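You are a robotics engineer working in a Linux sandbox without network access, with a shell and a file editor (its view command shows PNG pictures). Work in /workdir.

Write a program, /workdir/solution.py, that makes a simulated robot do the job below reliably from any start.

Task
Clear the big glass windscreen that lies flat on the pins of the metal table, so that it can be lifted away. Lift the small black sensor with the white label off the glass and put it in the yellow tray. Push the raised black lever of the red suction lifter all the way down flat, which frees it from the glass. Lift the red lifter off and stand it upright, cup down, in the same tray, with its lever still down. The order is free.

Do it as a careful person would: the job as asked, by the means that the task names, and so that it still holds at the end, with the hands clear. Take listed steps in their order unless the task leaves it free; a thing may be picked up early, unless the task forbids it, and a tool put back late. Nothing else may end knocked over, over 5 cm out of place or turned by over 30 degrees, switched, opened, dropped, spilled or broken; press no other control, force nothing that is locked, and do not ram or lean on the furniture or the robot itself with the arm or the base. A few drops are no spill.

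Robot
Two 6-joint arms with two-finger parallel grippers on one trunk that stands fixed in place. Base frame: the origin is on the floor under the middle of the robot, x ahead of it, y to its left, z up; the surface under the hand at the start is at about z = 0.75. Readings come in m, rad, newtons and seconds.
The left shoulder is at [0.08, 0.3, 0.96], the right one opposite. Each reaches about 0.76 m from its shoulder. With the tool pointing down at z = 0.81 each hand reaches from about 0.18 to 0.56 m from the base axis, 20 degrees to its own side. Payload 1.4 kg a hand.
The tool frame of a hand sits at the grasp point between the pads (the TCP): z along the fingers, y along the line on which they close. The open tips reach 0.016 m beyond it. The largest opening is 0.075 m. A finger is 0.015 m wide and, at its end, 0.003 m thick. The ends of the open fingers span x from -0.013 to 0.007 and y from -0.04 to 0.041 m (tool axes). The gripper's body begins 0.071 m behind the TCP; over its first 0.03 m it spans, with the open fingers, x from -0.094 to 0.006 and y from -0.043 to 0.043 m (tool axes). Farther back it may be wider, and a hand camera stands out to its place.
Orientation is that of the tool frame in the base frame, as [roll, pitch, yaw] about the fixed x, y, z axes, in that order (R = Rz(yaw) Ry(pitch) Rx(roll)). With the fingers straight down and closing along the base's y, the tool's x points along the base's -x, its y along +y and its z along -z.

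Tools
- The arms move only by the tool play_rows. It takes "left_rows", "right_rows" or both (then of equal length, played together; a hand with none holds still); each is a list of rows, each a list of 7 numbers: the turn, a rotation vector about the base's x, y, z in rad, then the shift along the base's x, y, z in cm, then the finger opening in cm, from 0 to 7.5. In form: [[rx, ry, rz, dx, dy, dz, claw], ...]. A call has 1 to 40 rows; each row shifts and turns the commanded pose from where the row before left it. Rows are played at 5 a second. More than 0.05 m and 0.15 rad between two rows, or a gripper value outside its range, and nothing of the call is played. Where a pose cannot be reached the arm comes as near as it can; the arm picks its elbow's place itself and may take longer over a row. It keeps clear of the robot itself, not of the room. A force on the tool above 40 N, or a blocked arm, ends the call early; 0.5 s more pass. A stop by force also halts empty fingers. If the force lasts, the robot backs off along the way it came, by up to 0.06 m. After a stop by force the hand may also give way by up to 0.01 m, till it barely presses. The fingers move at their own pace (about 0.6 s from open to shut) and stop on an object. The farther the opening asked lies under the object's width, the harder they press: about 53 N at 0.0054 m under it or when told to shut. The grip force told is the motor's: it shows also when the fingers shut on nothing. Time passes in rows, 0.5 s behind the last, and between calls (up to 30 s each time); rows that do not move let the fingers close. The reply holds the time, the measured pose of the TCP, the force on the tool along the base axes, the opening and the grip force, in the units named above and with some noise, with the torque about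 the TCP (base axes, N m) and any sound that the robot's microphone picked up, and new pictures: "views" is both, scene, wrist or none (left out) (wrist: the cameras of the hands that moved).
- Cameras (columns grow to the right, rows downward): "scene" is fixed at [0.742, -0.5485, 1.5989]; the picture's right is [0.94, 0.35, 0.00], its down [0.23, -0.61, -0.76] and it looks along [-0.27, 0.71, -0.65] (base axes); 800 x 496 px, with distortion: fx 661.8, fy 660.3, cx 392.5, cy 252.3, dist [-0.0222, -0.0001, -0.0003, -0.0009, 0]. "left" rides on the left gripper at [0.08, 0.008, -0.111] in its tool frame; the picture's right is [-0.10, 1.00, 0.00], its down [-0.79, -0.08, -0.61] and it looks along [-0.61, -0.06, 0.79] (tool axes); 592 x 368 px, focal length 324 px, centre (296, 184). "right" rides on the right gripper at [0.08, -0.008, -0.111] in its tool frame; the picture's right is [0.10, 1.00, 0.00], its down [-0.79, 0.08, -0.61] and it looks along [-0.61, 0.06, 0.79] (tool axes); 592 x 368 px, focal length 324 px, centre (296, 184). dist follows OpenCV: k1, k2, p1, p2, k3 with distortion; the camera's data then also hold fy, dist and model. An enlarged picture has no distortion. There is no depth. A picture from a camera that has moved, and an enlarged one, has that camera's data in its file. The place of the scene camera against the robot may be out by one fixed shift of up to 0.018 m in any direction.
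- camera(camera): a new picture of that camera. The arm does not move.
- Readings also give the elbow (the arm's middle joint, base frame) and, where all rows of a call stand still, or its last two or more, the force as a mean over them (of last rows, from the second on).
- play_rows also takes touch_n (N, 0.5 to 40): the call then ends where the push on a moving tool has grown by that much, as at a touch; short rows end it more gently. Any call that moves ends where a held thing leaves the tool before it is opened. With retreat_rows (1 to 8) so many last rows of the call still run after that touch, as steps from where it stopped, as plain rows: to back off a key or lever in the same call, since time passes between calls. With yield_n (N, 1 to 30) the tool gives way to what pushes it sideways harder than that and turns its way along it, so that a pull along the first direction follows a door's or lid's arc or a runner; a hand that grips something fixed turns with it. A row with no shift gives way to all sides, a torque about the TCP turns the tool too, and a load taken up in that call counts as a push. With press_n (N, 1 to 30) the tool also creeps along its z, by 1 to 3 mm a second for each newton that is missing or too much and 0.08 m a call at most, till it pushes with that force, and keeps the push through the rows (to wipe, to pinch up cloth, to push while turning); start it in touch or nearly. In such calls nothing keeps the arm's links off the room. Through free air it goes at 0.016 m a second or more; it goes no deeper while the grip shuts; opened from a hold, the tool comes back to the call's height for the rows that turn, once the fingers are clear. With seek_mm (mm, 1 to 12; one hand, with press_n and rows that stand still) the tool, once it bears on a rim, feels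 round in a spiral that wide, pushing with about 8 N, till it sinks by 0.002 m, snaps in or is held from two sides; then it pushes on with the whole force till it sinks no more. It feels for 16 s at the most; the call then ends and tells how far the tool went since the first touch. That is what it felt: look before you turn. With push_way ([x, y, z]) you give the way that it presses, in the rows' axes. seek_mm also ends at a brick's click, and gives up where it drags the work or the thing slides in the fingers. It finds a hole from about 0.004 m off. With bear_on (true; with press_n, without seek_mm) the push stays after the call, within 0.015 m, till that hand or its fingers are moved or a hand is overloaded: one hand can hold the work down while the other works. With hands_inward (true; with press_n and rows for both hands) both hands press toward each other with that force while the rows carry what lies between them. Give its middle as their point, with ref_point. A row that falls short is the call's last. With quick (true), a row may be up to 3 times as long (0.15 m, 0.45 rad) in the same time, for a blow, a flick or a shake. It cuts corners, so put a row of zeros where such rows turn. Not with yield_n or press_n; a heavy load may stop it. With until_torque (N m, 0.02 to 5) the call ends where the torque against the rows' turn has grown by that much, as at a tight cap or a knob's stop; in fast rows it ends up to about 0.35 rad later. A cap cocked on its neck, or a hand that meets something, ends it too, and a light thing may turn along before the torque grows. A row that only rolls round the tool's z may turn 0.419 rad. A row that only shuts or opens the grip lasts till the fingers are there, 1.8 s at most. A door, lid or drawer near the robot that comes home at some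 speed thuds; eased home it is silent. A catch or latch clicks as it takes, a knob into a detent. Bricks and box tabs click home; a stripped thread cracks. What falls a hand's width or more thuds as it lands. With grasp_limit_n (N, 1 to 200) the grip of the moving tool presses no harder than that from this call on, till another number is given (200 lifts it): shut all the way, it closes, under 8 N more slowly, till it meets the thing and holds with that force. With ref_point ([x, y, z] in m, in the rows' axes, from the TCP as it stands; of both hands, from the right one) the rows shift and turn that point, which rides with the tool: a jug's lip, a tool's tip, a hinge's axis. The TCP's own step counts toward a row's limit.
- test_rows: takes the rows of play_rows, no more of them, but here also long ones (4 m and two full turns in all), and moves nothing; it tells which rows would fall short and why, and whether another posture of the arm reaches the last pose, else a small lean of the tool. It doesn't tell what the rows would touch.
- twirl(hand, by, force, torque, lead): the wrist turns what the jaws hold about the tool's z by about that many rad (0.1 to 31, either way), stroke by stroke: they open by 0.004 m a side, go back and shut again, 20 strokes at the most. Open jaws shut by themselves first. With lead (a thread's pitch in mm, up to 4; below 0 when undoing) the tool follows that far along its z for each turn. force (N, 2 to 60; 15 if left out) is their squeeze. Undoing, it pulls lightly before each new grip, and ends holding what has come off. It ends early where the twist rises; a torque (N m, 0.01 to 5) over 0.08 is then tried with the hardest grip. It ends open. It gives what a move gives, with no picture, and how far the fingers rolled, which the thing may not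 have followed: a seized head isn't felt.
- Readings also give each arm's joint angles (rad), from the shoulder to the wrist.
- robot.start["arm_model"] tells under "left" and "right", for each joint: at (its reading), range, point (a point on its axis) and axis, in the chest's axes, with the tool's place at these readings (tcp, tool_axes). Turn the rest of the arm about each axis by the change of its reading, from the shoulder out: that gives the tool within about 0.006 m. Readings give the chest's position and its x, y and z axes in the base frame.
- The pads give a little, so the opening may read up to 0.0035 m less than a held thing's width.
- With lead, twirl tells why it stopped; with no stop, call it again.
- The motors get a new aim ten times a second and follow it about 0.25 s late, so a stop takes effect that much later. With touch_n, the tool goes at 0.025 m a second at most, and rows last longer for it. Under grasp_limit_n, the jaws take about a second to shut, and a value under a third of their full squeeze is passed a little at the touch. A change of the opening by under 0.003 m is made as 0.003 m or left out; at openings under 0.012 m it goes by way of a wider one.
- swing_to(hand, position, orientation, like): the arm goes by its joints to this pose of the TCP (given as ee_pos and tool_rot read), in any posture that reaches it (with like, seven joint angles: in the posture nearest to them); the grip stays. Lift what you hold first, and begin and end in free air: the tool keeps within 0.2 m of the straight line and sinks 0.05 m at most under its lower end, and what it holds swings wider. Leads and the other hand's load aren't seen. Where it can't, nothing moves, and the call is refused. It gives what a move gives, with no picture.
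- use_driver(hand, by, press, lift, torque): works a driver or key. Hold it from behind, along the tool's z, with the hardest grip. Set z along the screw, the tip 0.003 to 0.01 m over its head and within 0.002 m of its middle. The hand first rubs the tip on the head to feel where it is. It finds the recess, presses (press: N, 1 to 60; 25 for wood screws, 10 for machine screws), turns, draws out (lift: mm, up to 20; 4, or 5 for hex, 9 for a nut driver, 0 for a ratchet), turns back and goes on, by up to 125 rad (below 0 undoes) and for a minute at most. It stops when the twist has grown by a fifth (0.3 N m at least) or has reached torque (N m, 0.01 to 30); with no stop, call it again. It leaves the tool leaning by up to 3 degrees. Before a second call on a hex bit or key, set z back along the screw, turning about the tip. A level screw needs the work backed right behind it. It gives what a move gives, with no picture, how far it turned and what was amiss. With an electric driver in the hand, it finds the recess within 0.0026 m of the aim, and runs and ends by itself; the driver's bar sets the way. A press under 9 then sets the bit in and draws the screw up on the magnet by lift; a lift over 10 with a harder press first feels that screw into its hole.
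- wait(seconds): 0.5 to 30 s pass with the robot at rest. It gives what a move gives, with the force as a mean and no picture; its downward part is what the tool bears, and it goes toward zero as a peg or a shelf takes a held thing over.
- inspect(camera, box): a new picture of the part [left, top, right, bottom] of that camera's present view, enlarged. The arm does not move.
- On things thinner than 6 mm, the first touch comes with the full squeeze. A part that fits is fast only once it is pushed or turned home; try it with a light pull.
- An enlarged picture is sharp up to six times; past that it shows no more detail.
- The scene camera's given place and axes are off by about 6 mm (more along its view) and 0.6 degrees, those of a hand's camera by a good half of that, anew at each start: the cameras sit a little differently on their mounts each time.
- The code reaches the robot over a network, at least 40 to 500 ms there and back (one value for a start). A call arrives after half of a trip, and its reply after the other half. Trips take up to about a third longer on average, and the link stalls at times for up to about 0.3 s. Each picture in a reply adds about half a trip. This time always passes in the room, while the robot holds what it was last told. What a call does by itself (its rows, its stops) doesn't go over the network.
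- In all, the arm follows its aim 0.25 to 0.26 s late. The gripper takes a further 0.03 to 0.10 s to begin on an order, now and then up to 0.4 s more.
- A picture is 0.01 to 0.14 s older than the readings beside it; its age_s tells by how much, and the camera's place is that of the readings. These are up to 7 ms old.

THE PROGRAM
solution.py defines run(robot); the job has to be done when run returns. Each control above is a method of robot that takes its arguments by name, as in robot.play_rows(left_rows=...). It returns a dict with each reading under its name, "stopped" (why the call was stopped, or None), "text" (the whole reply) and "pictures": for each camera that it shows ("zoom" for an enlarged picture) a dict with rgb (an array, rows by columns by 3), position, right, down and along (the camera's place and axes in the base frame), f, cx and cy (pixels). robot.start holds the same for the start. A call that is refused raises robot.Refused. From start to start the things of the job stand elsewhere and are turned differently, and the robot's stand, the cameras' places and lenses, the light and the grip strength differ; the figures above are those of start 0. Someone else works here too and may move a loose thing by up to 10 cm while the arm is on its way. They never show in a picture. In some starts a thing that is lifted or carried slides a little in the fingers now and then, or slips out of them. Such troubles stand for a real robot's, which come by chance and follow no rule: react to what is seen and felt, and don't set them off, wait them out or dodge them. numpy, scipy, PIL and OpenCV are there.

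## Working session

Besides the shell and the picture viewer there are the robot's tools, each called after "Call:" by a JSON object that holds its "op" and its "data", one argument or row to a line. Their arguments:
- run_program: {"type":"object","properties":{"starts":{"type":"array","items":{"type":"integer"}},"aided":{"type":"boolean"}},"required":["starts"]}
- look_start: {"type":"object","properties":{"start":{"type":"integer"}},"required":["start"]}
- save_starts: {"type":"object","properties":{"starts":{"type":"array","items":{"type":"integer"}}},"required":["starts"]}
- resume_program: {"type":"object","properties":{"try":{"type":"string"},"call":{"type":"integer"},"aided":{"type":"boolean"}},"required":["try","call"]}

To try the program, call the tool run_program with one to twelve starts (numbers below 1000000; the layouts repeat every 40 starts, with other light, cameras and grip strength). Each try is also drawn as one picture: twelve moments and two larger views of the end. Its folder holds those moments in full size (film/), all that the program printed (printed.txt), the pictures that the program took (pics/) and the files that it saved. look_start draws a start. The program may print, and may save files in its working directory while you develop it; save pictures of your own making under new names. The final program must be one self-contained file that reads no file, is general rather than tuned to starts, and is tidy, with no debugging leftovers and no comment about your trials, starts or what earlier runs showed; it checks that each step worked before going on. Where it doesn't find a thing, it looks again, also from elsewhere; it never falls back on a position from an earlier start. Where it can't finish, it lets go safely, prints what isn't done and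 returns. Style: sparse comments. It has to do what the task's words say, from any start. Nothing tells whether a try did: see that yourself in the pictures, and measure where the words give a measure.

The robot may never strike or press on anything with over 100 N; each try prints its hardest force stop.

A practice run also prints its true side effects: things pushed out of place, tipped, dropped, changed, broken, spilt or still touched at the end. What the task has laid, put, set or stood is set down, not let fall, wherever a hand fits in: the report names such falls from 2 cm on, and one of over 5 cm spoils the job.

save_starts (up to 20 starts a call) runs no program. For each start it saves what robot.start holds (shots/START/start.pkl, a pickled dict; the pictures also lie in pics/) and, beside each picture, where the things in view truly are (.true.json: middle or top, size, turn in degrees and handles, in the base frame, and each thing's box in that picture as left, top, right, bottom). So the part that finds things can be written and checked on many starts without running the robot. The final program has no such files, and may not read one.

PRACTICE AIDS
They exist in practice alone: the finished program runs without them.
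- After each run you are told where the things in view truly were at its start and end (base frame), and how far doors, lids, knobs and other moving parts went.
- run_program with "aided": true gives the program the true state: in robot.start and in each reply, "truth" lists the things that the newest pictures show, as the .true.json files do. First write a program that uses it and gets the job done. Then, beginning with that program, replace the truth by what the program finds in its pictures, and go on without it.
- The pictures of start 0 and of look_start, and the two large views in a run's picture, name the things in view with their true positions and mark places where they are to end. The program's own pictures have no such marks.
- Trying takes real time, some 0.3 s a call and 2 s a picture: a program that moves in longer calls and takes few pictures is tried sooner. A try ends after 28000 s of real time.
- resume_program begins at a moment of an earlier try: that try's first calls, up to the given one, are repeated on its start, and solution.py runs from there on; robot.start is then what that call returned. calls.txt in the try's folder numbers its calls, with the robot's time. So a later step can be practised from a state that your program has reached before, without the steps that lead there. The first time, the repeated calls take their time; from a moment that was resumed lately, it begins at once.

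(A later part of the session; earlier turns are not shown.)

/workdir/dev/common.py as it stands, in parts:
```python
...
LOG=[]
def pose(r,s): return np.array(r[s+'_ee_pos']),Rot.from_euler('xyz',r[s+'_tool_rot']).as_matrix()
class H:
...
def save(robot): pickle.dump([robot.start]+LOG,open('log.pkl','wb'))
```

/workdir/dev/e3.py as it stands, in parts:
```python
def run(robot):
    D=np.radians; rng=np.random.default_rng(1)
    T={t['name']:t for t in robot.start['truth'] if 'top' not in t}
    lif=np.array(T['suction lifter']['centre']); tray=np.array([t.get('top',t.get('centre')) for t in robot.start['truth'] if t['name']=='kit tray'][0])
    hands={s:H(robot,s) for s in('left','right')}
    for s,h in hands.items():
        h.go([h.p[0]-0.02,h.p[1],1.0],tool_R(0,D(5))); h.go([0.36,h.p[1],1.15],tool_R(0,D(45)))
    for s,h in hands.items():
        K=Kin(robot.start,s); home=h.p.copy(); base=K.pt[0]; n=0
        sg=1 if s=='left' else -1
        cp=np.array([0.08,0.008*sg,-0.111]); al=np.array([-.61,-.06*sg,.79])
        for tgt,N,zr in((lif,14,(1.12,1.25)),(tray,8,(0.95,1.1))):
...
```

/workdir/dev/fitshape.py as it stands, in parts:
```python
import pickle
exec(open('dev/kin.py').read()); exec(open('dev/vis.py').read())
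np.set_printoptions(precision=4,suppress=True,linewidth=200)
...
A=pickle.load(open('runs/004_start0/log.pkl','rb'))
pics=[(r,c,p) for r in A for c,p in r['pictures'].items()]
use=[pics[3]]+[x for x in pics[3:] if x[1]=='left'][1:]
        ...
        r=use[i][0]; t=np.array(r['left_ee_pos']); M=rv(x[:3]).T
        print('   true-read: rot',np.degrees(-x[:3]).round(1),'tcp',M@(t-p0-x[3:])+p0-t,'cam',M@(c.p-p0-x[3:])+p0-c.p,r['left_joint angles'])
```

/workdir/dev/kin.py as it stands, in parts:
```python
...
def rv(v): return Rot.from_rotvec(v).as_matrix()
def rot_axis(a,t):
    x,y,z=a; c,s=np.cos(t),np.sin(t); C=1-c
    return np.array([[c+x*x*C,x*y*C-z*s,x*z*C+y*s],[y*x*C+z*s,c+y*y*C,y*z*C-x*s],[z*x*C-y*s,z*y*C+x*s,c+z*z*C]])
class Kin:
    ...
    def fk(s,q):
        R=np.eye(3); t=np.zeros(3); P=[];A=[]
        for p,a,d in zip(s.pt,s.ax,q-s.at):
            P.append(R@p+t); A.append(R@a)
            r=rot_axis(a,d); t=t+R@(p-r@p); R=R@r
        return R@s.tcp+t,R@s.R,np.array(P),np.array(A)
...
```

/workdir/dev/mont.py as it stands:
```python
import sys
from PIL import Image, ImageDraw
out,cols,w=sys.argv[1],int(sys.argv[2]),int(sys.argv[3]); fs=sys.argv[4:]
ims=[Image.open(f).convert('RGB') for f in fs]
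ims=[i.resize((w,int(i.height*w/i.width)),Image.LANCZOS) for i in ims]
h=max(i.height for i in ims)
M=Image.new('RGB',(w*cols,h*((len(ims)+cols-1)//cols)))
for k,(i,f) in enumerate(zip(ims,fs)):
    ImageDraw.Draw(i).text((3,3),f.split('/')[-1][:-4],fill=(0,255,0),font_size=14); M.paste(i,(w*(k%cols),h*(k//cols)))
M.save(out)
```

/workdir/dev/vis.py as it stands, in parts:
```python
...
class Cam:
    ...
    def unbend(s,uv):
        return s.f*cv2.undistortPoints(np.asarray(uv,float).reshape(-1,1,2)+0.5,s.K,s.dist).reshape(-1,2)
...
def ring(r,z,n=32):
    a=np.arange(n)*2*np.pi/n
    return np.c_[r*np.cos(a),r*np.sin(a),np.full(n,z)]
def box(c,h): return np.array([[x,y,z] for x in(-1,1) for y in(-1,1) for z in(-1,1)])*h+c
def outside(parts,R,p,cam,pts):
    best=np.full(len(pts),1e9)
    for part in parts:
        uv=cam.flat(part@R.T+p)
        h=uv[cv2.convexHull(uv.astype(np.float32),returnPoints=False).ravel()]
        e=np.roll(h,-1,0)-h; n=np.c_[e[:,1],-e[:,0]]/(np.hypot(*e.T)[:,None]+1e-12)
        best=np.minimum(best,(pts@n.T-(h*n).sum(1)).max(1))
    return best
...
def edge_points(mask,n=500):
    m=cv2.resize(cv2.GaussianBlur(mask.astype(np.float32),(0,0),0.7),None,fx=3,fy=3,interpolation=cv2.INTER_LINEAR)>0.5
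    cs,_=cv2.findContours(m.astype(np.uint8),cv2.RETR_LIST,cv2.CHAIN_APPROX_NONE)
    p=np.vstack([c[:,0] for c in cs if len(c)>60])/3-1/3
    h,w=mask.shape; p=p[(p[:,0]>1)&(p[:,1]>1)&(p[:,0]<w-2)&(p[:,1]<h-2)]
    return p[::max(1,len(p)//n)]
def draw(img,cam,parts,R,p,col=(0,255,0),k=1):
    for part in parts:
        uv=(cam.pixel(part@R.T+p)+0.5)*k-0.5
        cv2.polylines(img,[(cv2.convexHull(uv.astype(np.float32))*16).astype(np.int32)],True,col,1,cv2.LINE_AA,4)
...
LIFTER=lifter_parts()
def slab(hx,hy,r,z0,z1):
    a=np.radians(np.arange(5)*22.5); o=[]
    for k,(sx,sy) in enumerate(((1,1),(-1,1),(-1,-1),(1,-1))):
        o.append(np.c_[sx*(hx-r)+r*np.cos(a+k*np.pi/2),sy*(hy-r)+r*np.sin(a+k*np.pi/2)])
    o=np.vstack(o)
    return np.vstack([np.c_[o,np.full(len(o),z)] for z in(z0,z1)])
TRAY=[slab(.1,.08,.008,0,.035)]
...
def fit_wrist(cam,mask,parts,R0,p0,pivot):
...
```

```bash
cd /workdir; cat > dev/cal1.py <<'E'
import pickle,sys
exec(open('dev/kin.py').read()); exec(open('dev/vis.py').read())
np.set_printoptions(precision=1,suppress=True,linewidth=200)
from PIL import Image
D=[]
for run in sys.argv[1:]:
    A=pickle.load(open(f'runs/{run}/log.pkl','rb'))
    T={t['name']:t for t in A[0]['truth'] if 'top' not in t}
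    RL=rot_axis([0,0,1],np.radians(T['suction lifter']['yaw']+90))@rot_axis([1,0,0],-np.radians(5.8)); pL=np.array(T['suction lifter']['centre'])-RL[:,2]*0.0485
    RT=rot_axis([0,0,1],np.radians(T['kit tray']['yaw'])); pT=np.array(T['kit tray']['centre'])*[1,1,0]+[0,0,.75]
    for i,r in enumerate(A):
        if 'tgt' not in r: continue
        s=r['side']; K=Kin(A[0],s); c=Cam(r['pictures'][s]); q=np.array(r[s+'_joint angles'])[J]
        x,M,P,Ax=K.fk(q)
        parts,R0,p0,m=(LIFTER,RL,pL,red_mask) if r['tgt']=='lif' else (TRAY,RT,pT,yellow_mask)
        R,p,inl,Jm,xx=fit_wrist(c,m(c.rgb),parts,R0,p0,P[3])
        E=R0@R.T; t=np.array(r[s+'_ee_pos']); Rt=Rot.from_euler('xyz',r[s+'_tool_rot']).as_matrix()
        f=lambda v:E@(v-p)+p0-v
        w=Rot.from_matrix(E).as_rotvec()
        dq=np.linalg.solve(Ax[3:].T,w)
        if run==sys.argv[1]: print(i,s[0],r['tgt'],'%.2f'%inl,'q',np.degrees(q).round(0),'dq456',np.degrees(dq),'wrist',1000*f(P[3]),'tcp',1000*f(t),'fk',1000*(x-t))
        im=c.rgb.copy(); draw(im,c,parts,R,p); Image.fromarray(im).save(f'dev/c_{run}_{i:02d}.png')
        D.append(dict(run=run,side=s,tgt=r['tgt'],inl=inl,q=q,t=t,Rt=Rt,E=E,p=p,p0=p0,R0=R0,P=P,Ax=Ax,cam=(c.p,c.R,c.f),e=c.unbend(edge_points(m(c.rgb),300)),R=R))
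pickle.dump(D,open('dev/cal.pkl','wb'))
E
time python3 dev/cal1.py 006_start0 006_start5; python3 dev/mont.py dev/m.png 5 320 $(ls dev/c_006_start0_* | awk 'NR%2==0' | head -20)
```

```text
5 l lif 0.59 q [ -8.  12.  88.  17.  56. -99.] dq456 [6.7 0.1 0.1] wrist [27.9  1.7 -8.9] tcp [ 14.7   0.4 -33.4] fk [-0.  -0.3 -0.1]
6 l lif 0.79 q [ 29.  16.  63.  60. 100.  81.] dq456 [7.8 1.4 1. ] wrist [ 27.6 -14.    2.3] tcp [  7.5   3.9 -16.7] fk [ 0.1  0.3 -0.2]
7 l lif 0.83 q [14.  7. 75. 50. 82. 92.] dq456 [5.9 2.3 0.1] wrist [ 17.5 -15.3  -8.2] tcp [  5.2  -2.6 -27.1] fk [ 0.  -0.3 -0.4]
8 l lif 0.67 q [-10.  16.  71.  50.  46. -89.] dq456 [ 6.7  0.7 -0.3] wrist [26.9 -2.1 -9.5] tcp [  7.4  -2.6 -26.7] fk [ 0.2 -0.3  0.3]
9 l lif 0.79 q [  8.   6.  82.  30.  81. -91.] dq456 [6.4 0.3 0.2] wrist [23.8  2.4 -9. ] tcp [ 10.1   5.7 -32.8] fk [-0.1  0.1  0.3]
10 l lif 0.83 q [ 26.  26.  53.  56. 111. -57.] dq456 [ 5.4 -0.2 -0.8] wrist [19.1  8.5 -9.1] tcp [  4.1  15.2 -21.2] fk [0.1 0.1 0.3]
11 l lif 0.60 q [ -6.  16.  78.  30.  61. -96.] dq456 [6.6 0.3 0.1] wrist [27.   2.2 -9.9] tcp [ 11.    1.9 -32.9] fk [-0.2 -0.1  0.2]
12 l lif 0.82 q [ 13.  31.  32.  74.  92. -53.] dq456 [ 6.1  0.1 -0.3] wrist [ 18.2   5.5 -15.1] tcp [ -2.3  10.7 -29.1] fk [-0.3 -0.1 -0.1]
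13 l lif 0.81 q [ 3.  6. 84. 40. 66. 51.] dq456 [6.7 2.1 0.5] wrist [ 21.9 -15.1   1.3] tcp [  5.5  -6.5 -17. ] fk [ 0.2 -0.2 -0.3]
14 l lif 0.85 q [ 34.  25.  55.  55. 110.  83.] dq456 [7.8 0.3 0.6] wrist [27.7 -7.6  3. ] tcp [  7.9   7.3 -18.4] fk [-0.2  0.7  0.3]
15 l lif 0.85 q [ 30.  25.  55.  58. 122. -50.] dq456 [ 5.1  0.1 -1. ] wrist [17.   3.5 -9.4] tcp [  3.9  12.  -18. ] fk [-0.2 -0.1 -0.1]
16 l lif 0.74 q [  6.  16.  73.  38.  79. -87.] dq456 [6.7 0.9 0.1] wrist [24.2  0.4 -6.5] tcp [  5.6   6.  -28.2] fk [-0.1  0.2  0.7]
17 l lif 0.74 q [ 10.  27.  41.  61.  85. -87.] dq456 [ 6.2 -0.1  0.1] wrist [ 21.6   7.5 -11.1] tcp [  4.3  10.3 -30.7] fk [-0.1 -0.5 -0.9]
18 l lif 0.83 q [ 16.   4.  97.  17.  99. -90.] dq456 [6.4 0.2 0. ] wrist [23.8  3.8 -7.4] tcp [ 11.1   8.3 -29.4] fk [-0.1 -0.   0.5]
19 l tray 0.98 q [ 26. -28. 128.  60.  84.  74.] dq456 [6.3 2.3 0. ] wrist [ 10.8 -12.4   7.1] tcp [-7.   6.6 -1.2] fk [-0.   0.2  0.2]
20 l tray 0.84 q [ 32. -33. 133.  49.  94. -85.] dq456 [ 5.  -0.5  1.1] wrist [17.4 24.4 -2.4] tcp [  0.2  32.2 -12.9] fk [ 0.1 -0.6 -0.2]
21 l tray 0.84 q [ 39.  -3. 103.  69.  83.  42.] dq456 [6.8 2.6 0. ] wrist [  9.8 -12.9   9.9] tcp [-5.  12.9  8.2] fk [ 0.1  0.  -0.2]
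22 l tray 0.69 q [ 28. -17. 119.  64.  91.  14.] dq456 [ 5.5 -0.  -0.5] wrist [12.4 13.7  3. ] tcp [-8.1 25.   2.5] fk [ 0.1 -0.1  0.1]
23 l tray 0.98 q [ 16.  -6. 109.  63.  73.  36.] dq456 [ 6.3  1.4 -0.2] wrist [15.4 -2.9  7.9] tcp [-6.9  9.5  5.3] fk [ 0.1 -0.2  0.1]
24 l tray 0.88 q [ 19.  -1. 106.  65.  82. -29.] dq456 [ 5.8 -2.   0.2] wrist [24.1 29.9 -4.4] tcp [-2.2 30.2 -3.6] fk [-0.1  0.4 -0. ]
25 l tray 0.92 q [ 51.  -8. 113.  62. 100.  85.] dq456 [ 6.8  3.4 -0.1] wrist [  1.5 -21.6   0.5] tcp [-5.   9.9 -4.7] fk [ 0.3  0.4 -0.4]
26 l tray 0.89 q [ 29.  -3. 101.  65.  93. -53.] dq456 [ 5.2 -0.7  0.2] wrist [17.3 22.9  1.8] tcp [-2.8 30.8 -1.3] fk [ 0.   0.3 -0.2]
27 r lif 0.85 q [25. 26. 50. 49. 76. 65.] dq456 [-2.2 -2.  -0.7] wrist [10.4 -5.7  1.4] tcp [9.8 2.4 9.4] fk [-0.3  0.   0.6]
28 r lif 0.79 q [ 26.  31.  44.  54.  82. -82.] dq456 [-3.6  0.4  0.2] wrist [-16.2  16.4  -7.1] tcp [-7.  18.9  4.9] fk [-0.  -0.4  0.2]
29 r lif 0.69 q [ 14.  30.  58.  33.  69. -76.] dq456 [-3.4  1.7  0.5] wrist [-21.   24.7   0.5] tcp [-11.8  19.6  11.8] fk [ 0.2  0.1 -0.7]
30 r lif 0.80 q [ 41.  15.  86.  14. 113. -87.] dq456 [-3.3 -0.9 -0.7] wrist [-5.8 11.8 -5.9] tcp [-3.2 18.6  4.5] fk [ 0.   0.  -0.3]
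31 r lif 0.83 q [27. 28. 56. 46. 69. 66.] dq456 [-1.3 -2.2 -0.5] wrist [12.4 -3.8  4.9] tcp [ 9.2  3.4 10.8] fk [ 0.3 -0.1 -0.1]
32 r lif 0.74 q [25. 16. 83. 21. 66. 66.] dq456 [-0.6 -1.9 -0.3] wrist [13.3 -0.4 14.3] tcp [ 8.7  5.1 17.9] fk [-0.  -0.1 -0.2]
33 r lif 0.82 q [ 38.  36.  30.  68. 105.  52.] dq456 [-1.5 -2.  -0.2] wrist [12.3 -4.   8.7] tcp [11.1  5.6 12.7] fk [0.1 0.  0.1]
34 r lif 0.79 q [26. 26. 55. 52. 84. 47.] dq456 [-1.3 -1.2 -0.2] wrist [11.2  1.7  9.2] tcp [11.9  7.5 13.2] fk [-0.1 -0.2 -0.1]
35 r lif 0.76 q [ 25.  25.  62.  37.  81. -80.] dq456 [-3.5  0.  -0.3] wrist [-15.6  17.1  -5.8] tcp [-7.8 20.5  7. ] fk [ 0.4 -0.7  0.2]
36 r lif 0.82 q [ 33.  28.  46.  56.  94. -95.] dq456 [-3.3  0.  -0.1] wrist [-13.4  15.9  -9.1] tcp [-6.3 20.5  1.7] fk [ 0.3 -0.5  0.3]
37 r lif 0.71 q [ 22.  36.  31.  64.  71. -34.] dq456 [-3.3  0.2 -0.1] wrist [-12.4  16.1  -2.3] tcp [-2.2 19.1  7.2] fk [ 0.1 -0.5 -0.6]
38 r lif 0.83 q [31. 16. 77. 35. 84. 85.] dq456 [-1.7 -1.4 -0.2] wrist [ 9.2 -3.8  4. ] tcp [ 8.9  2.6 10.4] fk [ 0.1 -0.1  1.1]
39 r lif 0.79 q [ 30.  26.  55.  40. 102. -64.] dq456 [-3.6 -0.2 -0.3] wrist [-10.1  16.9  -6.6] tcp [-3.1 22.   5.2] fk [-0.   0.  -0.6]
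40 r lif 0.77 q [27. 27. 52. 51. 87. 25.] dq456 [-3.  -1.4 -0.8] wrist [ 3.3  1.3 -0.2] tcp [ 8.6 10.   8.7] fk [-0.3  0.1 -0.8]
41 r tray 0.85 q [ 47.  20.  84.  71.  93. -26.] dq456 [-4.3  0.8  0.2] wrist [-27.6   1.   -2.2] tcp [-12.9  11.9  -2.2] fk [0.1 0.1 0.2]
42 r tray 0.99 q [ 41.  20.  84.  64.  86. -67.] dq456 [-4.8 -0.5  0.4] wrist [-23.4  -6.7  -5.9] tcp [-9.7  8.1 -2.6] fk [ 0.2 -0.3 -0. ]
43 r tray 1.00 q [ 62.   9.  98.  52. 106.  46.] dq456 [-3.3  0.4 -0.4] wrist [-16.4   2.2  -3.2] tcp [-8.4 12.9  0.4] fk [ 0.  -0.1 -0.1]
44 r tray 0.89 q [ 57.   6. 107.  45. 103. -28.] dq456 [-4.4  0.8 -0.4] wrist [-28.4   0.6  -6.2] tcp [-16.2  13.   -1. ] fk [0.2 0.1 0.5]
45 r tray 1.00 q [ 49.  15.  87.  63. 100. -66.] dq456 [-4.9  0.1  0.1] wrist [-26.   -5.4  -7.1] tcp [-13.1   8.6  -2.6] fk [-0.1 -0.3 -0.3]
46 r tray 0.90 q [53. 30. 69. 72. 85.  8.] dq456 [-4.5  0.7 -0.1] wrist [-22.7  -3.   -6. ] tcp [-8.8 10.4 -6.1] fk [-0.1 -0.2 -0.6]
47 r tray 0.89 q [ 46.   9. 101.  58.  87. -50.] dq456 [-4.6  0.2  0.1] wrist [-26.8  -3.8  -3.1] tcp [-12.8   9.1  -0.3] fk [-0.4 -0.  -0.5]
48 r tray 0.88 q [ 45.  10. 101.  47.  79.  27.] dq456 [-4.   0.4 -0.7] wrist [-19.9   0.3  -2.3] tcp [-7.3 10.1  1.6] fk [ 0.1 -0.  -0.4]
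real	0m16.190s
user	0m16.116s
sys	0m0.369s
```

View /workdir/dev/m.png

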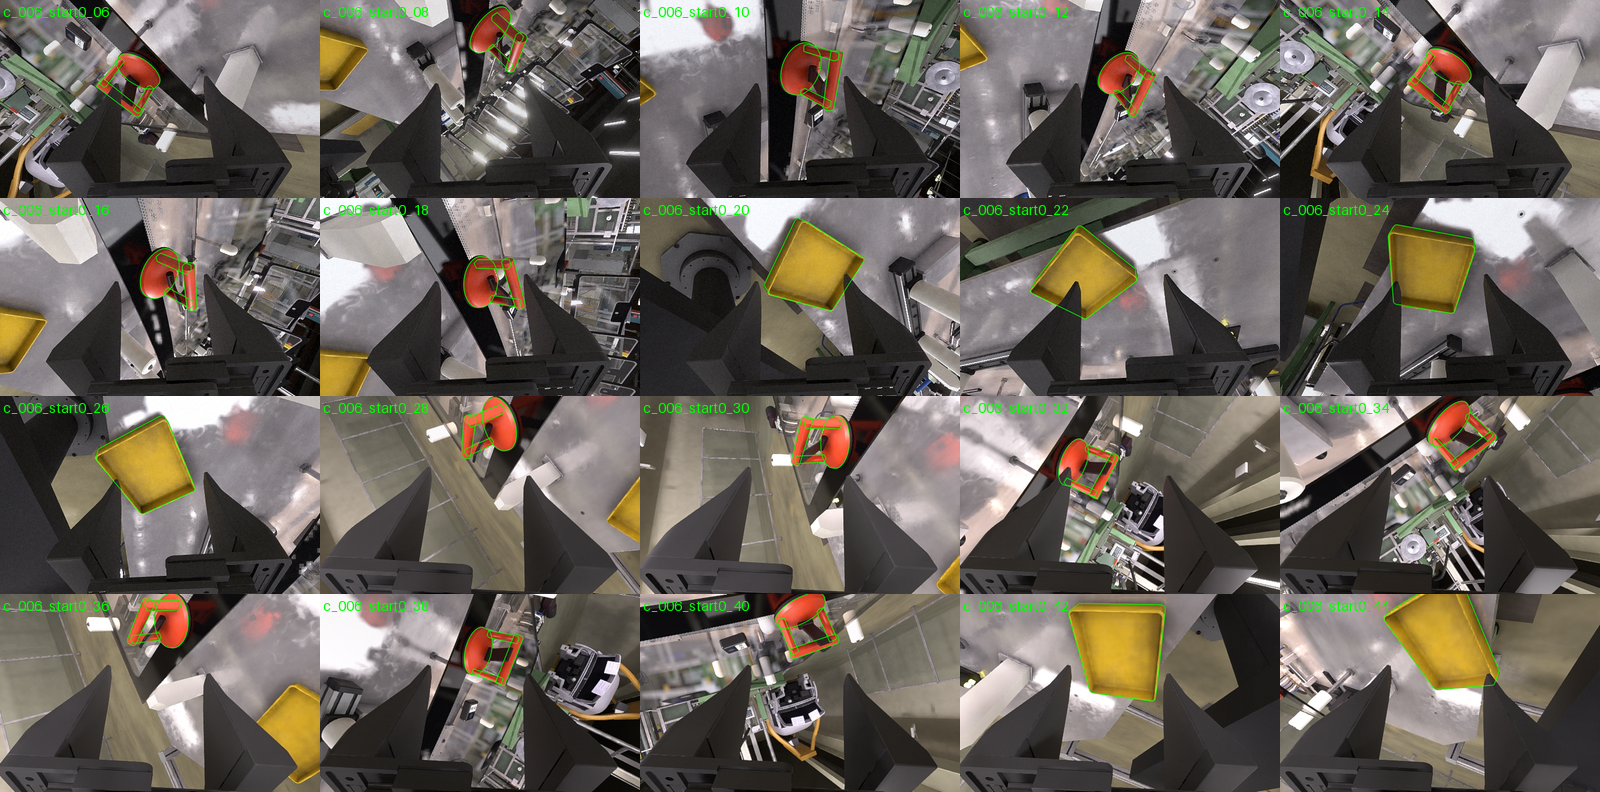

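```bash
cd /workdir; cat > dev/cal2.py <<'E'
import pickle,sys
exec(open('dev/kin.py').read()); exec(open('dev/vis.py').read())
np.set_printoptions(precision=2,suppress=True,linewidth=200)
D=pickle.load(open('dev/cal.pkl','rb'))
class C: 
    flat=Cam.flat
def grav(K,q):
    x,M,P,A=K.fk(q)
    ms=[(1,1.3,(P[1]+P[2])/2),(2,1.0,(P[2]+P[3])/2),(3,0.45,(P[3]+P[4])/2),(4,0.4,P[5]),(5,0.7,x-M[:,2]*0.1-M[:,0]*0.04)]
    return np.array([sum(m*np.cross(c-P[j],[0,0,-9.8])@A[j] for k,m,c in ms if k>=j) for j in range(6)])
for run in sorted({d['run'] for d in D}):
  st=pickle.load(open(f'runs/{run}/log.pkl','rb'))[0]
  for s in('left','right'):
    K=Kin(st,s); ds=[d for d in D if d['run']==run and d['side']==s]
    for d in ds:
        d['tau']=grav(K,d['q']); c=C(); c.p,c.R,c.f=d['cam']; parts=LIFTER if d['tgt']=='lif' else TRAY
        r0=outside(parts,d['R'],d['p'],c,d['e']); e=d['e'][np.abs(r0)<1.5]
        # measurement: object pose in camera frame with sqrt information
        d['Rc']=c.R.T@d['R']; d['pc']=c.R.T@(d['p']-c.p)
        c0=C(); c0.p=np.zeros(3); c0.R=np.eye(3); c0.f=c.f
        f=lambda v:outside(parts,rv(v[:3])@d['Rc'],d['pc']+v[3:],c0,e)
        Jm=np.array([(f(v)-f(-v))/2e-4 for v in np.eye(6)*1e-4]).T
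        d['S']=np.linalg.cholesky(Jm.T@Jm/len(e)*25).T
        d['mR']=d['Rt'].T@c.R; d['mp']=d['Rt'].T@(c.p-d['t']); d['x0']=K.fk(d['q'])[:2]
    def pred(v,d):
        x,M,_,_=K.fk(d['q']+v[:6]+v[12:18]*d['tau']+v[18:24]*np.tanh(d['tau']/0.05))
        x=x+d['t']-d['x0'][0]; M=M@d['x0'][1].T@d['Rt']
        cR=M@rv(v[6:9])@d['mR']; cp=x+M@(d['mp']+v[9:12])
        return np.r_[Rot.from_matrix(cR.T@d['R0']@d['Rc'].T).as_rotvec(),cR.T@(d['p0']-cp)-d['pc']]
    for name,sag,bl in(('off',1e-6,1e-6),('sag',0.02,1e-6),('sag+bl',0.02,0.02)):
        sig=np.r_[[0.05]*6,[0.01]*3,[0.008]*3,[sag]*6,[bl]*6]
        o=least_squares(lambda v:np.r_[np.concatenate([d['S']@pred(v,d) for d in ds]),v/sig],np.zeros(24),x_scale=sig)
        v=o.x; e=np.array([pred(v,d) for d in ds])
        print(run,s,name,'cost %.0f'%o.cost,'rms deg',np.degrees(e[:,:3].std(0)),'mm',1000*np.sqrt((e[:,3:]**2).mean(0)))
        print('     off',np.degrees(v[:6]),'cam',np.degrees(v[6:9]),1000*v[9:12],'sag',np.degrees(v[12:18]) if sag>1e-5 else '','bl',np.degrees(v[18:]) if bl>1e-5 else '')
E
time python3 dev/cal2.py
```

```text
006_start0 left off cost 2027 rms deg [1.51 1.05 0.64] mm [3.07 3.07 6.52]
     off [ 0.62  3.28 -3.71  6.5   2.69 -0.14] cam [ 0.24 -1.24 -0.17] [9.47 1.02 6.8 ] sag  bl 
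006_start0 left sag cost 1775 rms deg [1.53 1.08 0.61] mm [2.94 2.71 6.32]
     off [ 0.69  4.88 -5.59  6.88  2.77  0.17] cam [-0.01 -1.14 -0.11] [ 9.43 -0.15  3.49] sag [ 0.   -0.09  0.14  0.07 -2.06 -0.86] bl 
006_start0 left sag+bl cost 1768 rms deg [1.52 1.09 0.61] mm [2.89 2.7  6.26]
     off [ 0.71  4.29 -5.04  6.03  2.78  0.22] cam [-0.01 -1.22 -0.12] [10.13 -0.15  4.1 ] sag [-0.   -0.09  0.16  0.04 -1.85  0.01] bl [-0.    0.69 -0.81  0.97 -0.04 -0.88]
006_start0 right off cost 738 rms deg [1.17 0.84 0.37] mm [1.29 1.93 3.49]
     off [ 0.48 -1.05  1.09 -2.56 -0.95  0.85] cam [ 1.6  -0.91 -0.14] [ 0.39 10.64  5.53] sag  bl 
006_start0 right sag cost 387 rms deg [1.08 0.79 0.3 ] mm [1.08 1.33 3.39]
     off [ 0.59 -3.23  3.68 -3.34 -0.81  1.02] cam [ 1.71 -0.48 -0.08] [-2.39 11.42  5.94] sag [ 0.    0.15 -0.22 -0.03  2.31 -1.28] bl 
006_start0 right sag+bl cost 361 rms deg [1.06 0.82 0.31] mm [1.09 1.25 3.54]
     off [ 0.6  -2.83  3.43 -2.94 -0.82  1.02] cam [ 1.78 -0.46 -0.07] [-2.46 11.87  6.15] sag [ 0.    0.15 -0.26  0.03  0.25 -0.03] bl [-0.   -0.45  0.55 -0.48  0.25 -0.79]
006_start5 left off cost 511 rms deg [0.59 0.69 0.34] mm [0.9  2.2  6.91]
     off [-0.19 -0.29  0.69 -0.17 -0.92 -3.28] cam [-0.3  -1.17 -0.01] [15.02 -0.74 -6.07] sag  bl 
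006_start5 left sag cost 486 rms deg [0.68 0.83 0.39] mm [1.01 2.14 6.51]
     off [-0.18  0.52 -1.13  0.9  -0.9  -3.19] cam [-0.21 -1.48  0.09] [16.86 -0.17 -3.28] sag [ 0.   -0.06  0.13 -0.08  0.71  0.66] bl 
006_start5 left sag+bl cost 442 rms deg [0.71 0.78 0.42] mm [0.92 2.23 6.11]
     off [-0.2   0.48 -0.82  0.6  -0.94 -3.25] cam [-0.15 -1.61  0.05] [17.24  0.26 -3.79] sag [-0.   -0.04  0.11 -0.27  0.48  0.04] bl [ 0.    0.08 -0.13  0.32 -0.04  0.31]
006_start5 right off cost 625 rms deg [0.76 0.57 0.3 ] mm [1.35 2.16 5.91]
     off [ 0.18 -0.46  0.78 -0.27 -0.14  0.3 ] cam [ 0.12 -0.73  0.04] [ 7.24 -1.59 -0.17] sag  bl 
006_start5 right sag cost 456 rms deg [0.92 0.59 0.46] mm [1.15 1.99 4.9 ]
     off [ 0.24  1.81 -2.49  1.83 -0.04  0.22] cam [-0.19 -1.09  0.04] [ 9.55 -3.15 -1.59] sag [-0.   -0.09  0.19 -0.92 -0.43 -0.54] bl 
006_start5 right sag+bl cost 439 rms deg [0.89 0.61 0.42] mm [1.12 1.97 5.07]
     off [ 0.23  1.23 -1.96  1.5  -0.06  0.23] cam [-0.17 -1.03  0.04] [ 9.17 -3.04 -0.32] sag [ 0.   -0.08  0.19 -0.8   0.73 -0.01] bl [-0.    0.2  -0.31  0.24 -0.12 -0.59]
real	0m6.956s
user	0m7.022s
sys	0m0.104s
```

```bash
cd /workdir; cat > dev/cal3.py <<'E'
import pickle,sys
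exec(open('dev/kin.py').read()); exec(open('dev/vis.py').read())
np.set_printoptions(precision=2,suppress=True,linewidth=200)
D=pickle.load(open('dev/cal.pkl','rb'))
class C: 
    flat=Cam.flat
src=open('dev/cal2.py').read(); exec(src[src.index('def grav'):src.index('for run in')])
def lparts(s):
    r1,z1,r2,z2,r3,z3,z4,ly,lw,lx,rb,hb,zb=s
    dome=np.vstack([ring(r1,z1),ring(r2,z2),ring(r3,z3),ring(0.012,z4)])
    bar=np.vstack([ring(rb,-hb,20),ring(rb,hb,20)])[:,[0,2,1]]+[0,0,zb]
    return [dome,bar]+[box([0,k*ly,0.05],[lx,lw,0.036]) for k in(-1,1)]
s0=np.array([.0562,.0054,.0546,.0132,.0346,.0198,.026,.0482,.0059,.0062,.0106,.0554,.0858, .1,.08,.1,.08,.008,.035,0,0])
def tparts(s): return [np.vstack([slab(s[0],s[1],s[4],s[5],s[5])[:20],slab(s[2],s[3],s[4],0,0)[:20]])]
groups=[(r,s) for r in sorted({d['run'] for d in D}) for s in('left','right')]
NG=22
for g,(run,s) in enumerate(groups):
    st=pickle.load(open(f'runs/{run}/log.pkl','rb'))[0]; K=Kin(st,s)
    for d in D:
        if (d['run'],d['side'])!=(run,s): continue
        d['g']=g; d['K']=K; d['tau']=grav(K,d['q']); c=C(); c.p,c.R,c.f=d['cam']; parts=LIFTER if d['tgt']=='lif' else TRAY
        r0=outside(parts,d['R'],d['p'],c,d['e']); d['e']=d['e'][np.abs(r0)<2][::2]
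        d['mR']=d['Rt'].T@c.R; d['mp']=d['Rt'].T@(c.p-d['t']); d['x0']=K.fk(d['q'])[:2]
def res1(sh,v,d):
    x,M,_,_=d['K'].fk(d['q']+v[:6]+v[12:18]*d['tau'])
    x=x+d['t']-d['x0'][0]; M=M@d['x0'][1].T@d['Rt']
    c=C(); c.R=M@rv(v[6:9])@d['mR']; c.p=x+M@(d['mp']+v[9:12]); c.f=d['cam'][2]*(1+v[18])
    e=d['e']; e=e*(1+v[19]*(e**2).sum(1,keepdims=True)/324**2)
    if d['tgt']=='lif': return outside(lparts(sh[:13]),d['R0'],d['p0'],c,e)-sh[19]*1000-v[20]*1000
    return outside(tparts(sh[13:19]),rv([0,0,v[21]])@d['R0'],d['p0'],c,e)-sh[20]*1000-v[20]*1000
def solve(sig_sh,sig_v,x):
    sig=np.r_[sig_sh,np.tile(sig_v,len(groups))]; ns=len(s0)
    for it,sc in enumerate((20,10,5,3,2,1,1,.7,.7,.7)):
        Hs=np.diag(1/sig**2); b=-x/sig**2; R=[]
        for d in D:
            idx=np.r_[np.arange(ns),ns+NG*d['g']+np.arange(NG)]; z=x[idx]
            f=lambda z:res1(s0+z[:ns],z[ns:],d); r=f(z); R.append(r)
            Jm=np.array([(f(z+1e-5*np.eye(len(z))[i])-r)/1e-5 if sig[idx[i]]>1e-6 else 0*r for i in range(len(z))]).T
            w=0.2/(1+(r/sc)**2); Hs[np.ix_(idx,idx)]+=Jm.T@(Jm*w[:,None]); b[idx]-=Jm.T@(r*w)
        x=x+sig*np.linalg.solve(Hs*np.outer(sig,sig),b*sig)
    print('shape',1000*(s0+x[:ns]))
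    for g,k in enumerate(groups):
        v=x[ns+NG*g:ns+NG*g+NG]; r=np.concatenate([r for r,d in zip(R,D) if d['g']==g])
        print(k,'med %.2f rms %.2f'%(np.median(abs(r)),r.std()),'off',np.degrees(v[:6]),'cam',np.degrees(v[6:9]),1000*v[9:12],'\n       sag',np.degrees(v[12:18]),'f,k1 %',100*v[18:20],'bias',1000*v[20])
    return x
z=1e-8
x=np.zeros(len(s0)+NG*len(groups))
x=solve(np.r_[[0.002]*12,z,[.002]*5,z,.001,.001],np.r_[[0.05]*6,[0.01]*3,[0.008]*3,[z]*6,z,z,z,0.005],x)
x=solve(np.r_[[0.002]*12,z,[.002]*5,z,.001,.001],np.r_[[0.05]*6,[0.01]*3,[0.008]*3,[z]*6,.03,.05,.0003,0.005],x)
x=solve(np.r_[[0.002]*12,z,[.002]*5,z,.001,.001],np.r_[[0.05]*6,[0.01]*3,[0.008]*3,[0.02]*6,.03,.05,.0003,0.005],x)
E
time python3 dev/cal3.py
```

```text
shape [ 58.09   2.7   54.81  12.87  35.62  21.8   26.    48.95   5.75   8.17  10.54  56.87  85.8  101.59  80.91  99.94  81.09   8.92  35.    -0.45  -1.77]
('006_start0', 'left') med 3.56 rms 8.13 off [ 0.57 -1.2   0.68  3.74  2.81 -0.98] cam [-0.11  0.25  0.05] [ 0.52 -0.02  7.14] 
       sag [0. 0. 0. 0. 0. 0.] f,k1 % [0. 0.] bias 0.0
('006_start0', 'right') med 1.19 rms 1.76 off [ 0.23 -0.49  0.93 -2.75 -1.34  0.44] cam [0.92 0.03 0.01] [-5.58  6.48  0.84] 
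       sag [0. 0. 0. 0. 0. 0.] f,k1 % [0. 0.] bias 0.0
('006_start5', 'left') med 0.61 rms 1.02 off [-0.21  0.12  0.42 -0.05 -0.93 -3.25] cam [-0.07 -0.75  0.04] [12.98  0.86 -9.72] 
       sag [0. 0. 0. 0. 0. 0.] f,k1 % [0. 0.] bias 0.0
('006_start5', 'right') med 0.66 rms 1.16 off [ 0.14 -0.21  0.54 -0.11 -0.11  0.13] cam [ 0.02 -0.13 -0.01] [ 4.25 -2.04 -2.72] 
       sag [0. 0. 0. 0. 0. 0.] f,k1 % [0. 0.] bias 0.0
shape [ 58.11   3.05  54.76  13.03  34.59  19.77  26.    48.7    5.59   7.87  10.73  56.54  85.8  101.98  81.48 100.47  82.09   8.85  35.    -0.28  -2.12]
('006_start0', 'left') med 1.46 rms 2.60 off [ 0.65  3.64 -4.09  6.66  2.57  0.26] cam [ 0.25 -0.9  -0.  ] [6.67 1.3  7.74] 
       sag [0. 0. 0. 0. 0. 0.] f,k1 % [-1.63 -6.17] bias 0.08023995420827783
('006_start0', 'right') med 1.01 rms 1.62 off [ 0.15 -0.79  0.92 -2.52 -1.48  0.71] cam [ 1.2   0.19 -0.03] [  3.83   7.49 -11.01] 
       sag [0. 0. 0. 0. 0. 0.] f,k1 % [ 4.46 -1.53] bias -0.08022138409010246
('006_start5', 'left') med 0.58 rms 0.98 off [-0.21  0.01  0.5  -0.07 -0.91 -3.21] cam [-0.05 -0.83  0.03] [ 9.38  0.38 -3.17] 
       sag [0. 0. 0. 0. 0. 0.] f,k1 % [-1.2   3.06] bias -0.2445308866905709
('006_start5', 'right') med 0.67 rms 1.13 off [ 0.12 -0.23  0.51 -0.06 -0.14  0.06] cam [-0.01 -0.1   0.01] [ 3.65 -2.17 -1.83] 
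       sag [0. 0. 0. 0. 0. 0.] f,k1 % [0.48 3.38] bias 0.02877531028697781
shape [ 58.03   3.59  54.33  13.1   34.6   19.82  26.    48.84   5.27   7.91  10.59  56.51  85.8  102.12  80.86 100.57  82.71   8.67  35.    -0.19  -2.52]
('006_start0', 'left') med 1.15 rms 2.43 off [ 0.63  4.44 -2.45  5.23  2.55  0.54] cam [ 0.55 -0.5  -0.03] [7.77 2.43 3.3 ] 
       sag [ 0.   -0.13 -0.24  1.27 -0.47 -0.1 ] f,k1 % [-0.21 -3.09] bias 0.02764396663379264
('006_start0', 'right') med 0.77 rms 1.23 off [ 0.27 -3.99  4.47 -3.77 -1.34  0.8 ] cam [ 1.2   0.58 -0.05] [-1.42  7.56 -5.04] 
       sag [ 0.    0.18 -0.24  0.17  2.83 -0.26] f,k1 % [ 2.95 -2.96] bias -0.26341675702746814
('006_start5', 'left') med 0.53 rms 0.95 off [-0.2   0.12 -0.19  0.3  -0.87 -3.04] cam [-0.06 -0.69  0.1 ] [ 8.81  0.19 -1.71] 
       sag [ 0.   -0.03  0.06  0.08  0.42  0.25] f,k1 % [-1.19  3.02] bias -0.08652433693250487
('006_start5', 'right') med 0.60 rms 1.08 off [ 0.1  -0.15  0.21  0.14 -0.22 -0.03] cam [-0.03 -0.09  0.01] [ 0.82 -2.01  1.29] 
       sag [ 0.    0.01  0.03 -0.19  0.35 -0.1 ] f,k1 % [-0.84  2.8 ] bias 0.07876280135896505
real	0m37.252s
user	0m37.059s
sys	0m0.100s
```

```bash
cd /workdir; cat > dev/tips0.py <<'E'
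import pickle,os,numpy as np
from PIL import Image,ImageDraw
S=[s for s in range(40) if os.path.exists(f'shots/{s}/start.pkl')]
M=Image.new('RGB',(8*200,10*100))
k=0
for s in S:
    d=pickle.load(open(f'shots/{s}/start.pkl','rb'))
    for c in('left','right'):
        p=d['pictures'][c]
        if k<6 or p['f']!=323.9 : print(s,c,p['f'],p['rgb'].shape,p.get('dist'),end='; ')
        im=Image.fromarray(p['rgb']).crop((166,100,426,230)).resize((200,100),Image.LANCZOS); ImageDraw.Draw(im).text((2,2),f'{s}{c[0]}',fill=(0,255,0))
        M.paste(im,(200*(k%8),100*(k//8))); k+=1
M.save('dev/m.png')
d=pickle.load(open(f'shots/0/start.pkl','rb')); e=pickle.load(open(f'shots/5/start.pkl','rb'))
M=Image.new('RGB',(1600,400))
for i,(dd,c,u) in enumerate(((d,'left',216),(d,'left',381),(d,'right',201),(d,'right',386))):
    M.paste(Image.fromarray(dd['pictures'][c]['rgb']).crop((u-40,120,u+40,200)).resize((400,400),Image.BICUBIC),(400*i,0))
M.save('dev/m2.png')
E
python3 dev/tips0.py
```

```text
0 left 323.9 (368, 592, 3) None; 0 right 323.9 (368, 592, 3) None; 1 left 323.9 (368, 592, 3) None; 1 right 323.9 (368, 592, 3) None; 2 left 323.9 (368, 592, 3) None; 2 right 323.9 (368, 592, 3) None; 
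```

View /workdir/dev/m.png

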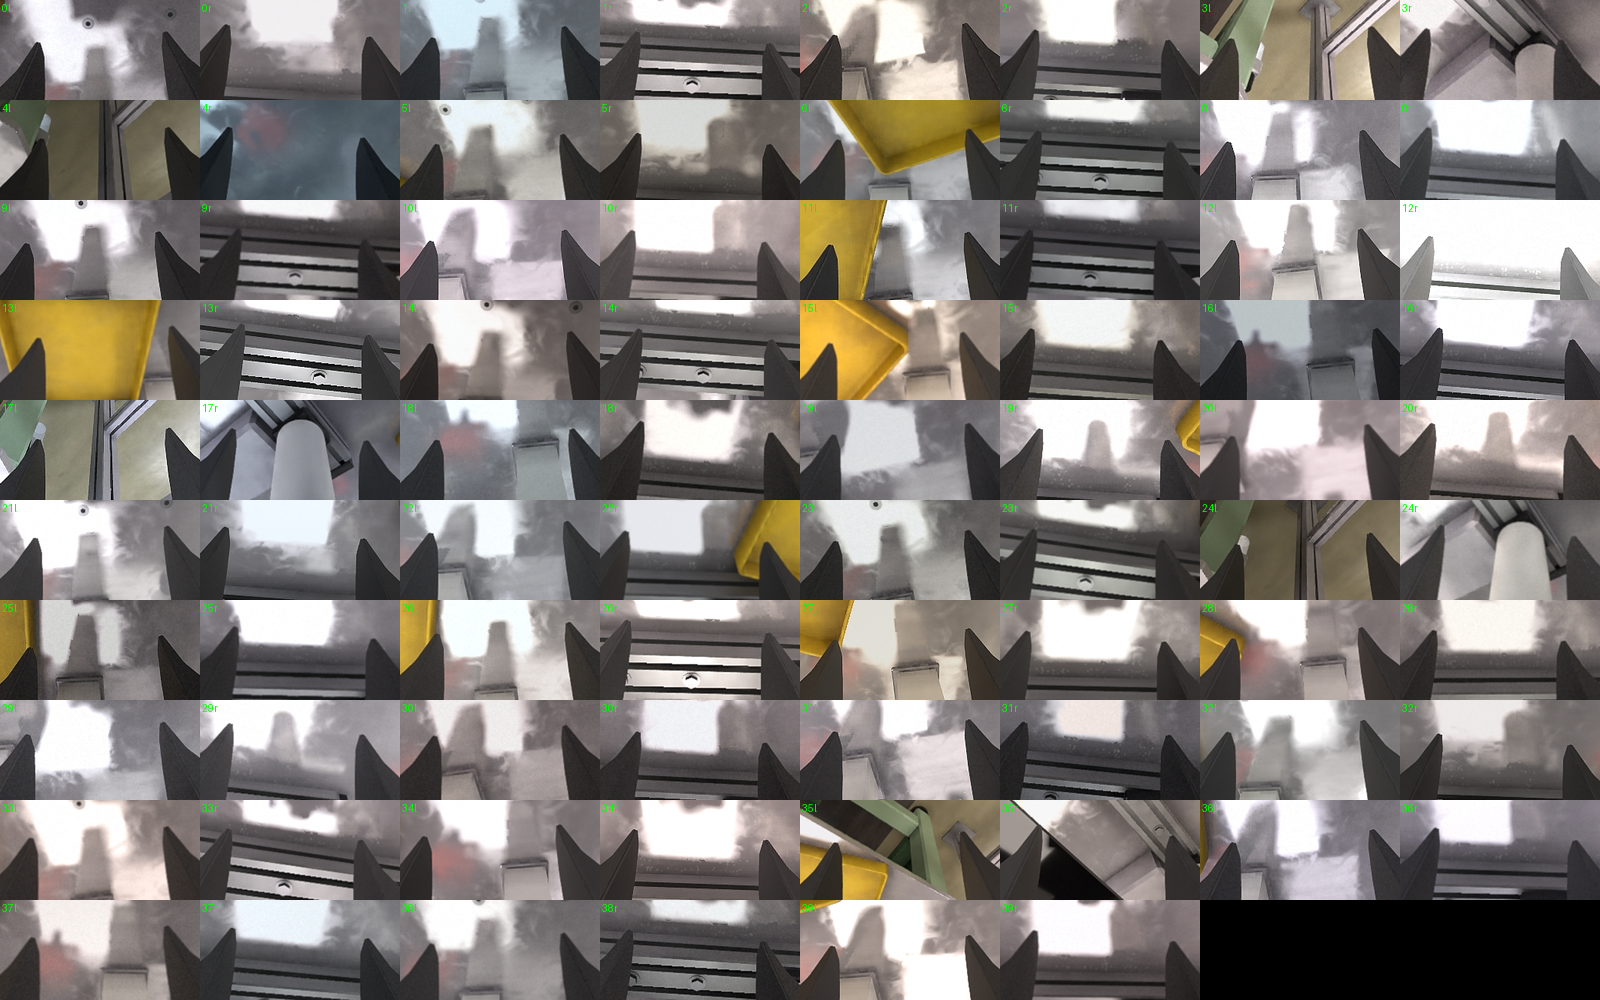

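View /workdir/dev/m2.png

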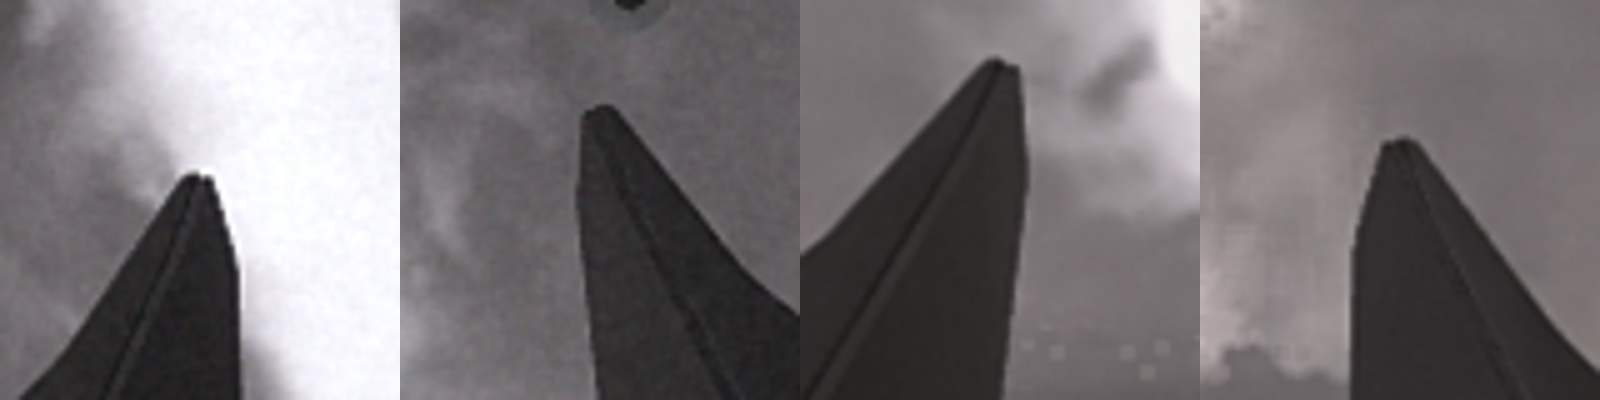

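```bash
cd /workdir; cat >> dev/vis.py <<'E'
TIP_OUTLINE=np.array([[-33,38],[-17,18],[-3.2,0.6],[0,0],[2.8,0.8],[6.6,18],[4.5,48]])
def tip_scores(rgb,side):
    g=np.log(cv2.GaussianBlur(rgb.astype(np.float32).mean(2),(0,0),0.8)+12)
    gx,gy=cv2.Sobel(g,-1,1,0)/8,cv2.Sobel(g,-1,0,1)/8
    a=-0.1 if side=='left' else 0.1; turn=np.array([[np.cos(a),-np.sin(a)],[np.sin(a),np.cos(a)]])
    out=[]
    for k in(1,-1):
        line=(TIP_OUTLINE*[k,1])@turn.T; total=0
        for p,q in zip(line[:-1],line[1:]):
            d=(q-p)/np.linalg.norm(q-p); n=k*np.array([d[1],-d[0]])
            e=np.tanh((gx*n[0]+gy*n[1])/0.1).astype(np.float32)
            ker=np.zeros((101,101),np.float32); L=np.linalg.norm(q-p)
            for t in np.linspace(0,1,40):
                u,v=p+t*(q-p)+50; i,j=int(u),int(v); fu,fv=u-i,v-j
                ker[j:j+2,i:i+2]+=np.outer([1-fv,fv],[1-fu,fu])*min(max(L,7),20)/40
            total=total+cv2.filter2D(e,-1,ker)
        out.append(total)
    return np.array(out)
def tip_peaks(S):
    res=[]
    for s,u0 in zip(S,(210,382)):
        w=cv2.resize(s[115:185,u0-35:u0+35],None,fx=5,fy=5,interpolation=cv2.INTER_CUBIC)
        v,u=np.unravel_index(w.argmax(),w.shape); res.append([u0-35+(u-2)/5,115+(v-2)/5,w.max()])
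    return np.array(res)
E
cat > dev/tips1.py <<'E'
import pickle,os
exec(open('dev/kin.py').read()); exec(open('dev/vis.py').read())
np.set_printoptions(precision=2,suppress=True,linewidth=200)
O={'left':[],'right':[]}
for s in range(40):
    if not os.path.exists(f'shots/{s}/start.pkl'): continue
    d=pickle.load(open(f'shots/{s}/start.pkl','rb'))
    for c in O:
        cam=Cam(d['pictures'][c]); t=tip_peaks(tip_scores(cam.rgb,c))
        Rt=Rot.from_euler('xyz',d[c+'_tool_rot']).as_matrix(); mR=Rt.T@cam.R; mp=Rt.T@(cam.p-d[c+'_ee_pos'])
        rays=np.c_[cam.unbend(t[:,:2])/cam.f,[1,1]]@mR.T
        # intersect with the planes y = -+0.039
        P=[mp+r*(y-mp[1])/r[1] for r,y in zip(rays,(-.039,.039))]
        sep=0.078; A=np.c_[-rays[0],rays[1]]; l=np.linalg.lstsq(A,[0,sep,0],rcond=None)[0]; mid=mp+(rays[0]*l[0]+rays[1]*l[1])/2
        O[c].append(np.r_[s,t.ravel(),1000*mid,1000*mp,mR.ravel()])
for c in O:
    a=np.array(O[c]); print(c,'mean',np.median(a,0)[1:13],'\n std',a.std(0)[1:13]); print(a[[0,5]][:,:10]); print(a[np.argsort(a[:,[3,6]].min(1))[:4],:10]); np.set_printoptions(precision=4); print(a[:,13:].mean(0)); np.set_printoptions(precision=2)
for run in('006_start0','006_start5'):
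    A=pickle.load(open(f'runs/{run}/log.pkl','rb'))
    for c in O:
        T=np.array([tip_peaks(tip_scores(r['pictures'][c]['rgb'],c)).ravel() for r in A if c in r['pictures']]); print(run,c,np.median(T,0),np.percentile(np.abs(T-np.median(T,0)),80,axis=0))
E
python3 dev/tips1.py
```

```text
left mean [ 208.4   150.6    87.28  381.4   137.4    83.52    5.62   -0.16   14.59   80.44    7.95 -111.23] 
 std [4.83 5.19 5.04 4.92 5.62 6.5  3.14 2.   3.27 0.33 0.28 0.22]
[[  0.   214.4  154.4   92.6  379.6  142.2   75.21   0.49   0.4   19.35]
 [  5.   212.4  157.4   91.77 376.6  147.8   72.74  -2.49  -0.81  19.59]]
[[  9.   199.6  155.2   85.4  370.4  142.2   69.51   3.59  -5.12  14.59]
 [ 35.   211.4  154.4   91.66 376.4  142.4   69.86   0.6   -1.25  19.72]
 [ 12.   207.4  151.2   91.14 374.4  141.4   71.16   2.57  -2.3   18.6 ]
 [  8.   202.2  152.8   84.49 375.8  139.8   71.72   5.69  -3.14  13.33]]
[-0.0975 -0.7869 -0.6093  0.9952 -0.0773 -0.0596 -0.0002 -0.6122  0.7907]
right mean [ 209.6   138.8    76.99  383.6   150.6    80.54    5.07    0.47   16.03   80.41   -7.87 -110.31] 
 std [ 6.21  4.73 13.4   5.33  4.27 16.38  3.23  2.29  3.62  0.22  0.2   0.17]
[[  0.   201.6  132.4   90.21 386.2  146.2   80.34  12.13  -1.08   8.89]
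 [  5.   215.6  147.6   73.09 386.4  156.4   88.46   1.89   2.65  15.01]]
[[ 13.   219.6  136.2   38.76 384.8  144.    53.82   4.15   3.54  22.44]
 [ 11.   205.4  141.    59.19 374.4  152.4   43.44   2.71  -2.58  17.76]
 [  9.   215.2  142.4   56.26 380.2  151.4   43.48   1.23   1.15  20.85]
 [  6.   215.4  145.4   46.1  387.6  153.6   44.52   3.9    2.87  14.55]]
[ 0.0974 -0.7869 -0.6093  0.9952  0.0769  0.0597 -0.0001 -0.6122  0.7907]
006_start0 left [214.4  154.4   91.43 379.6  142.6   75.65] [ 0.2   0.32 27.81  0.72  2.12 18.54]
006_start0 right [201.6  131.8   83.68 386.   146.2   72.35] [ 0.2   0.72  8.82  1.04  1.12 20.03]
006_start5 left [212.6  156.6   88.1  376.6  146.6   69.57] [ 0.8   0.8  22.05  0.8   2.92 14.54]
006_start5 right [215.6 147.6  69.3 386.4 156.4  87.3] [0.8  3.8  7.31 0.2  0.   6.36]
```

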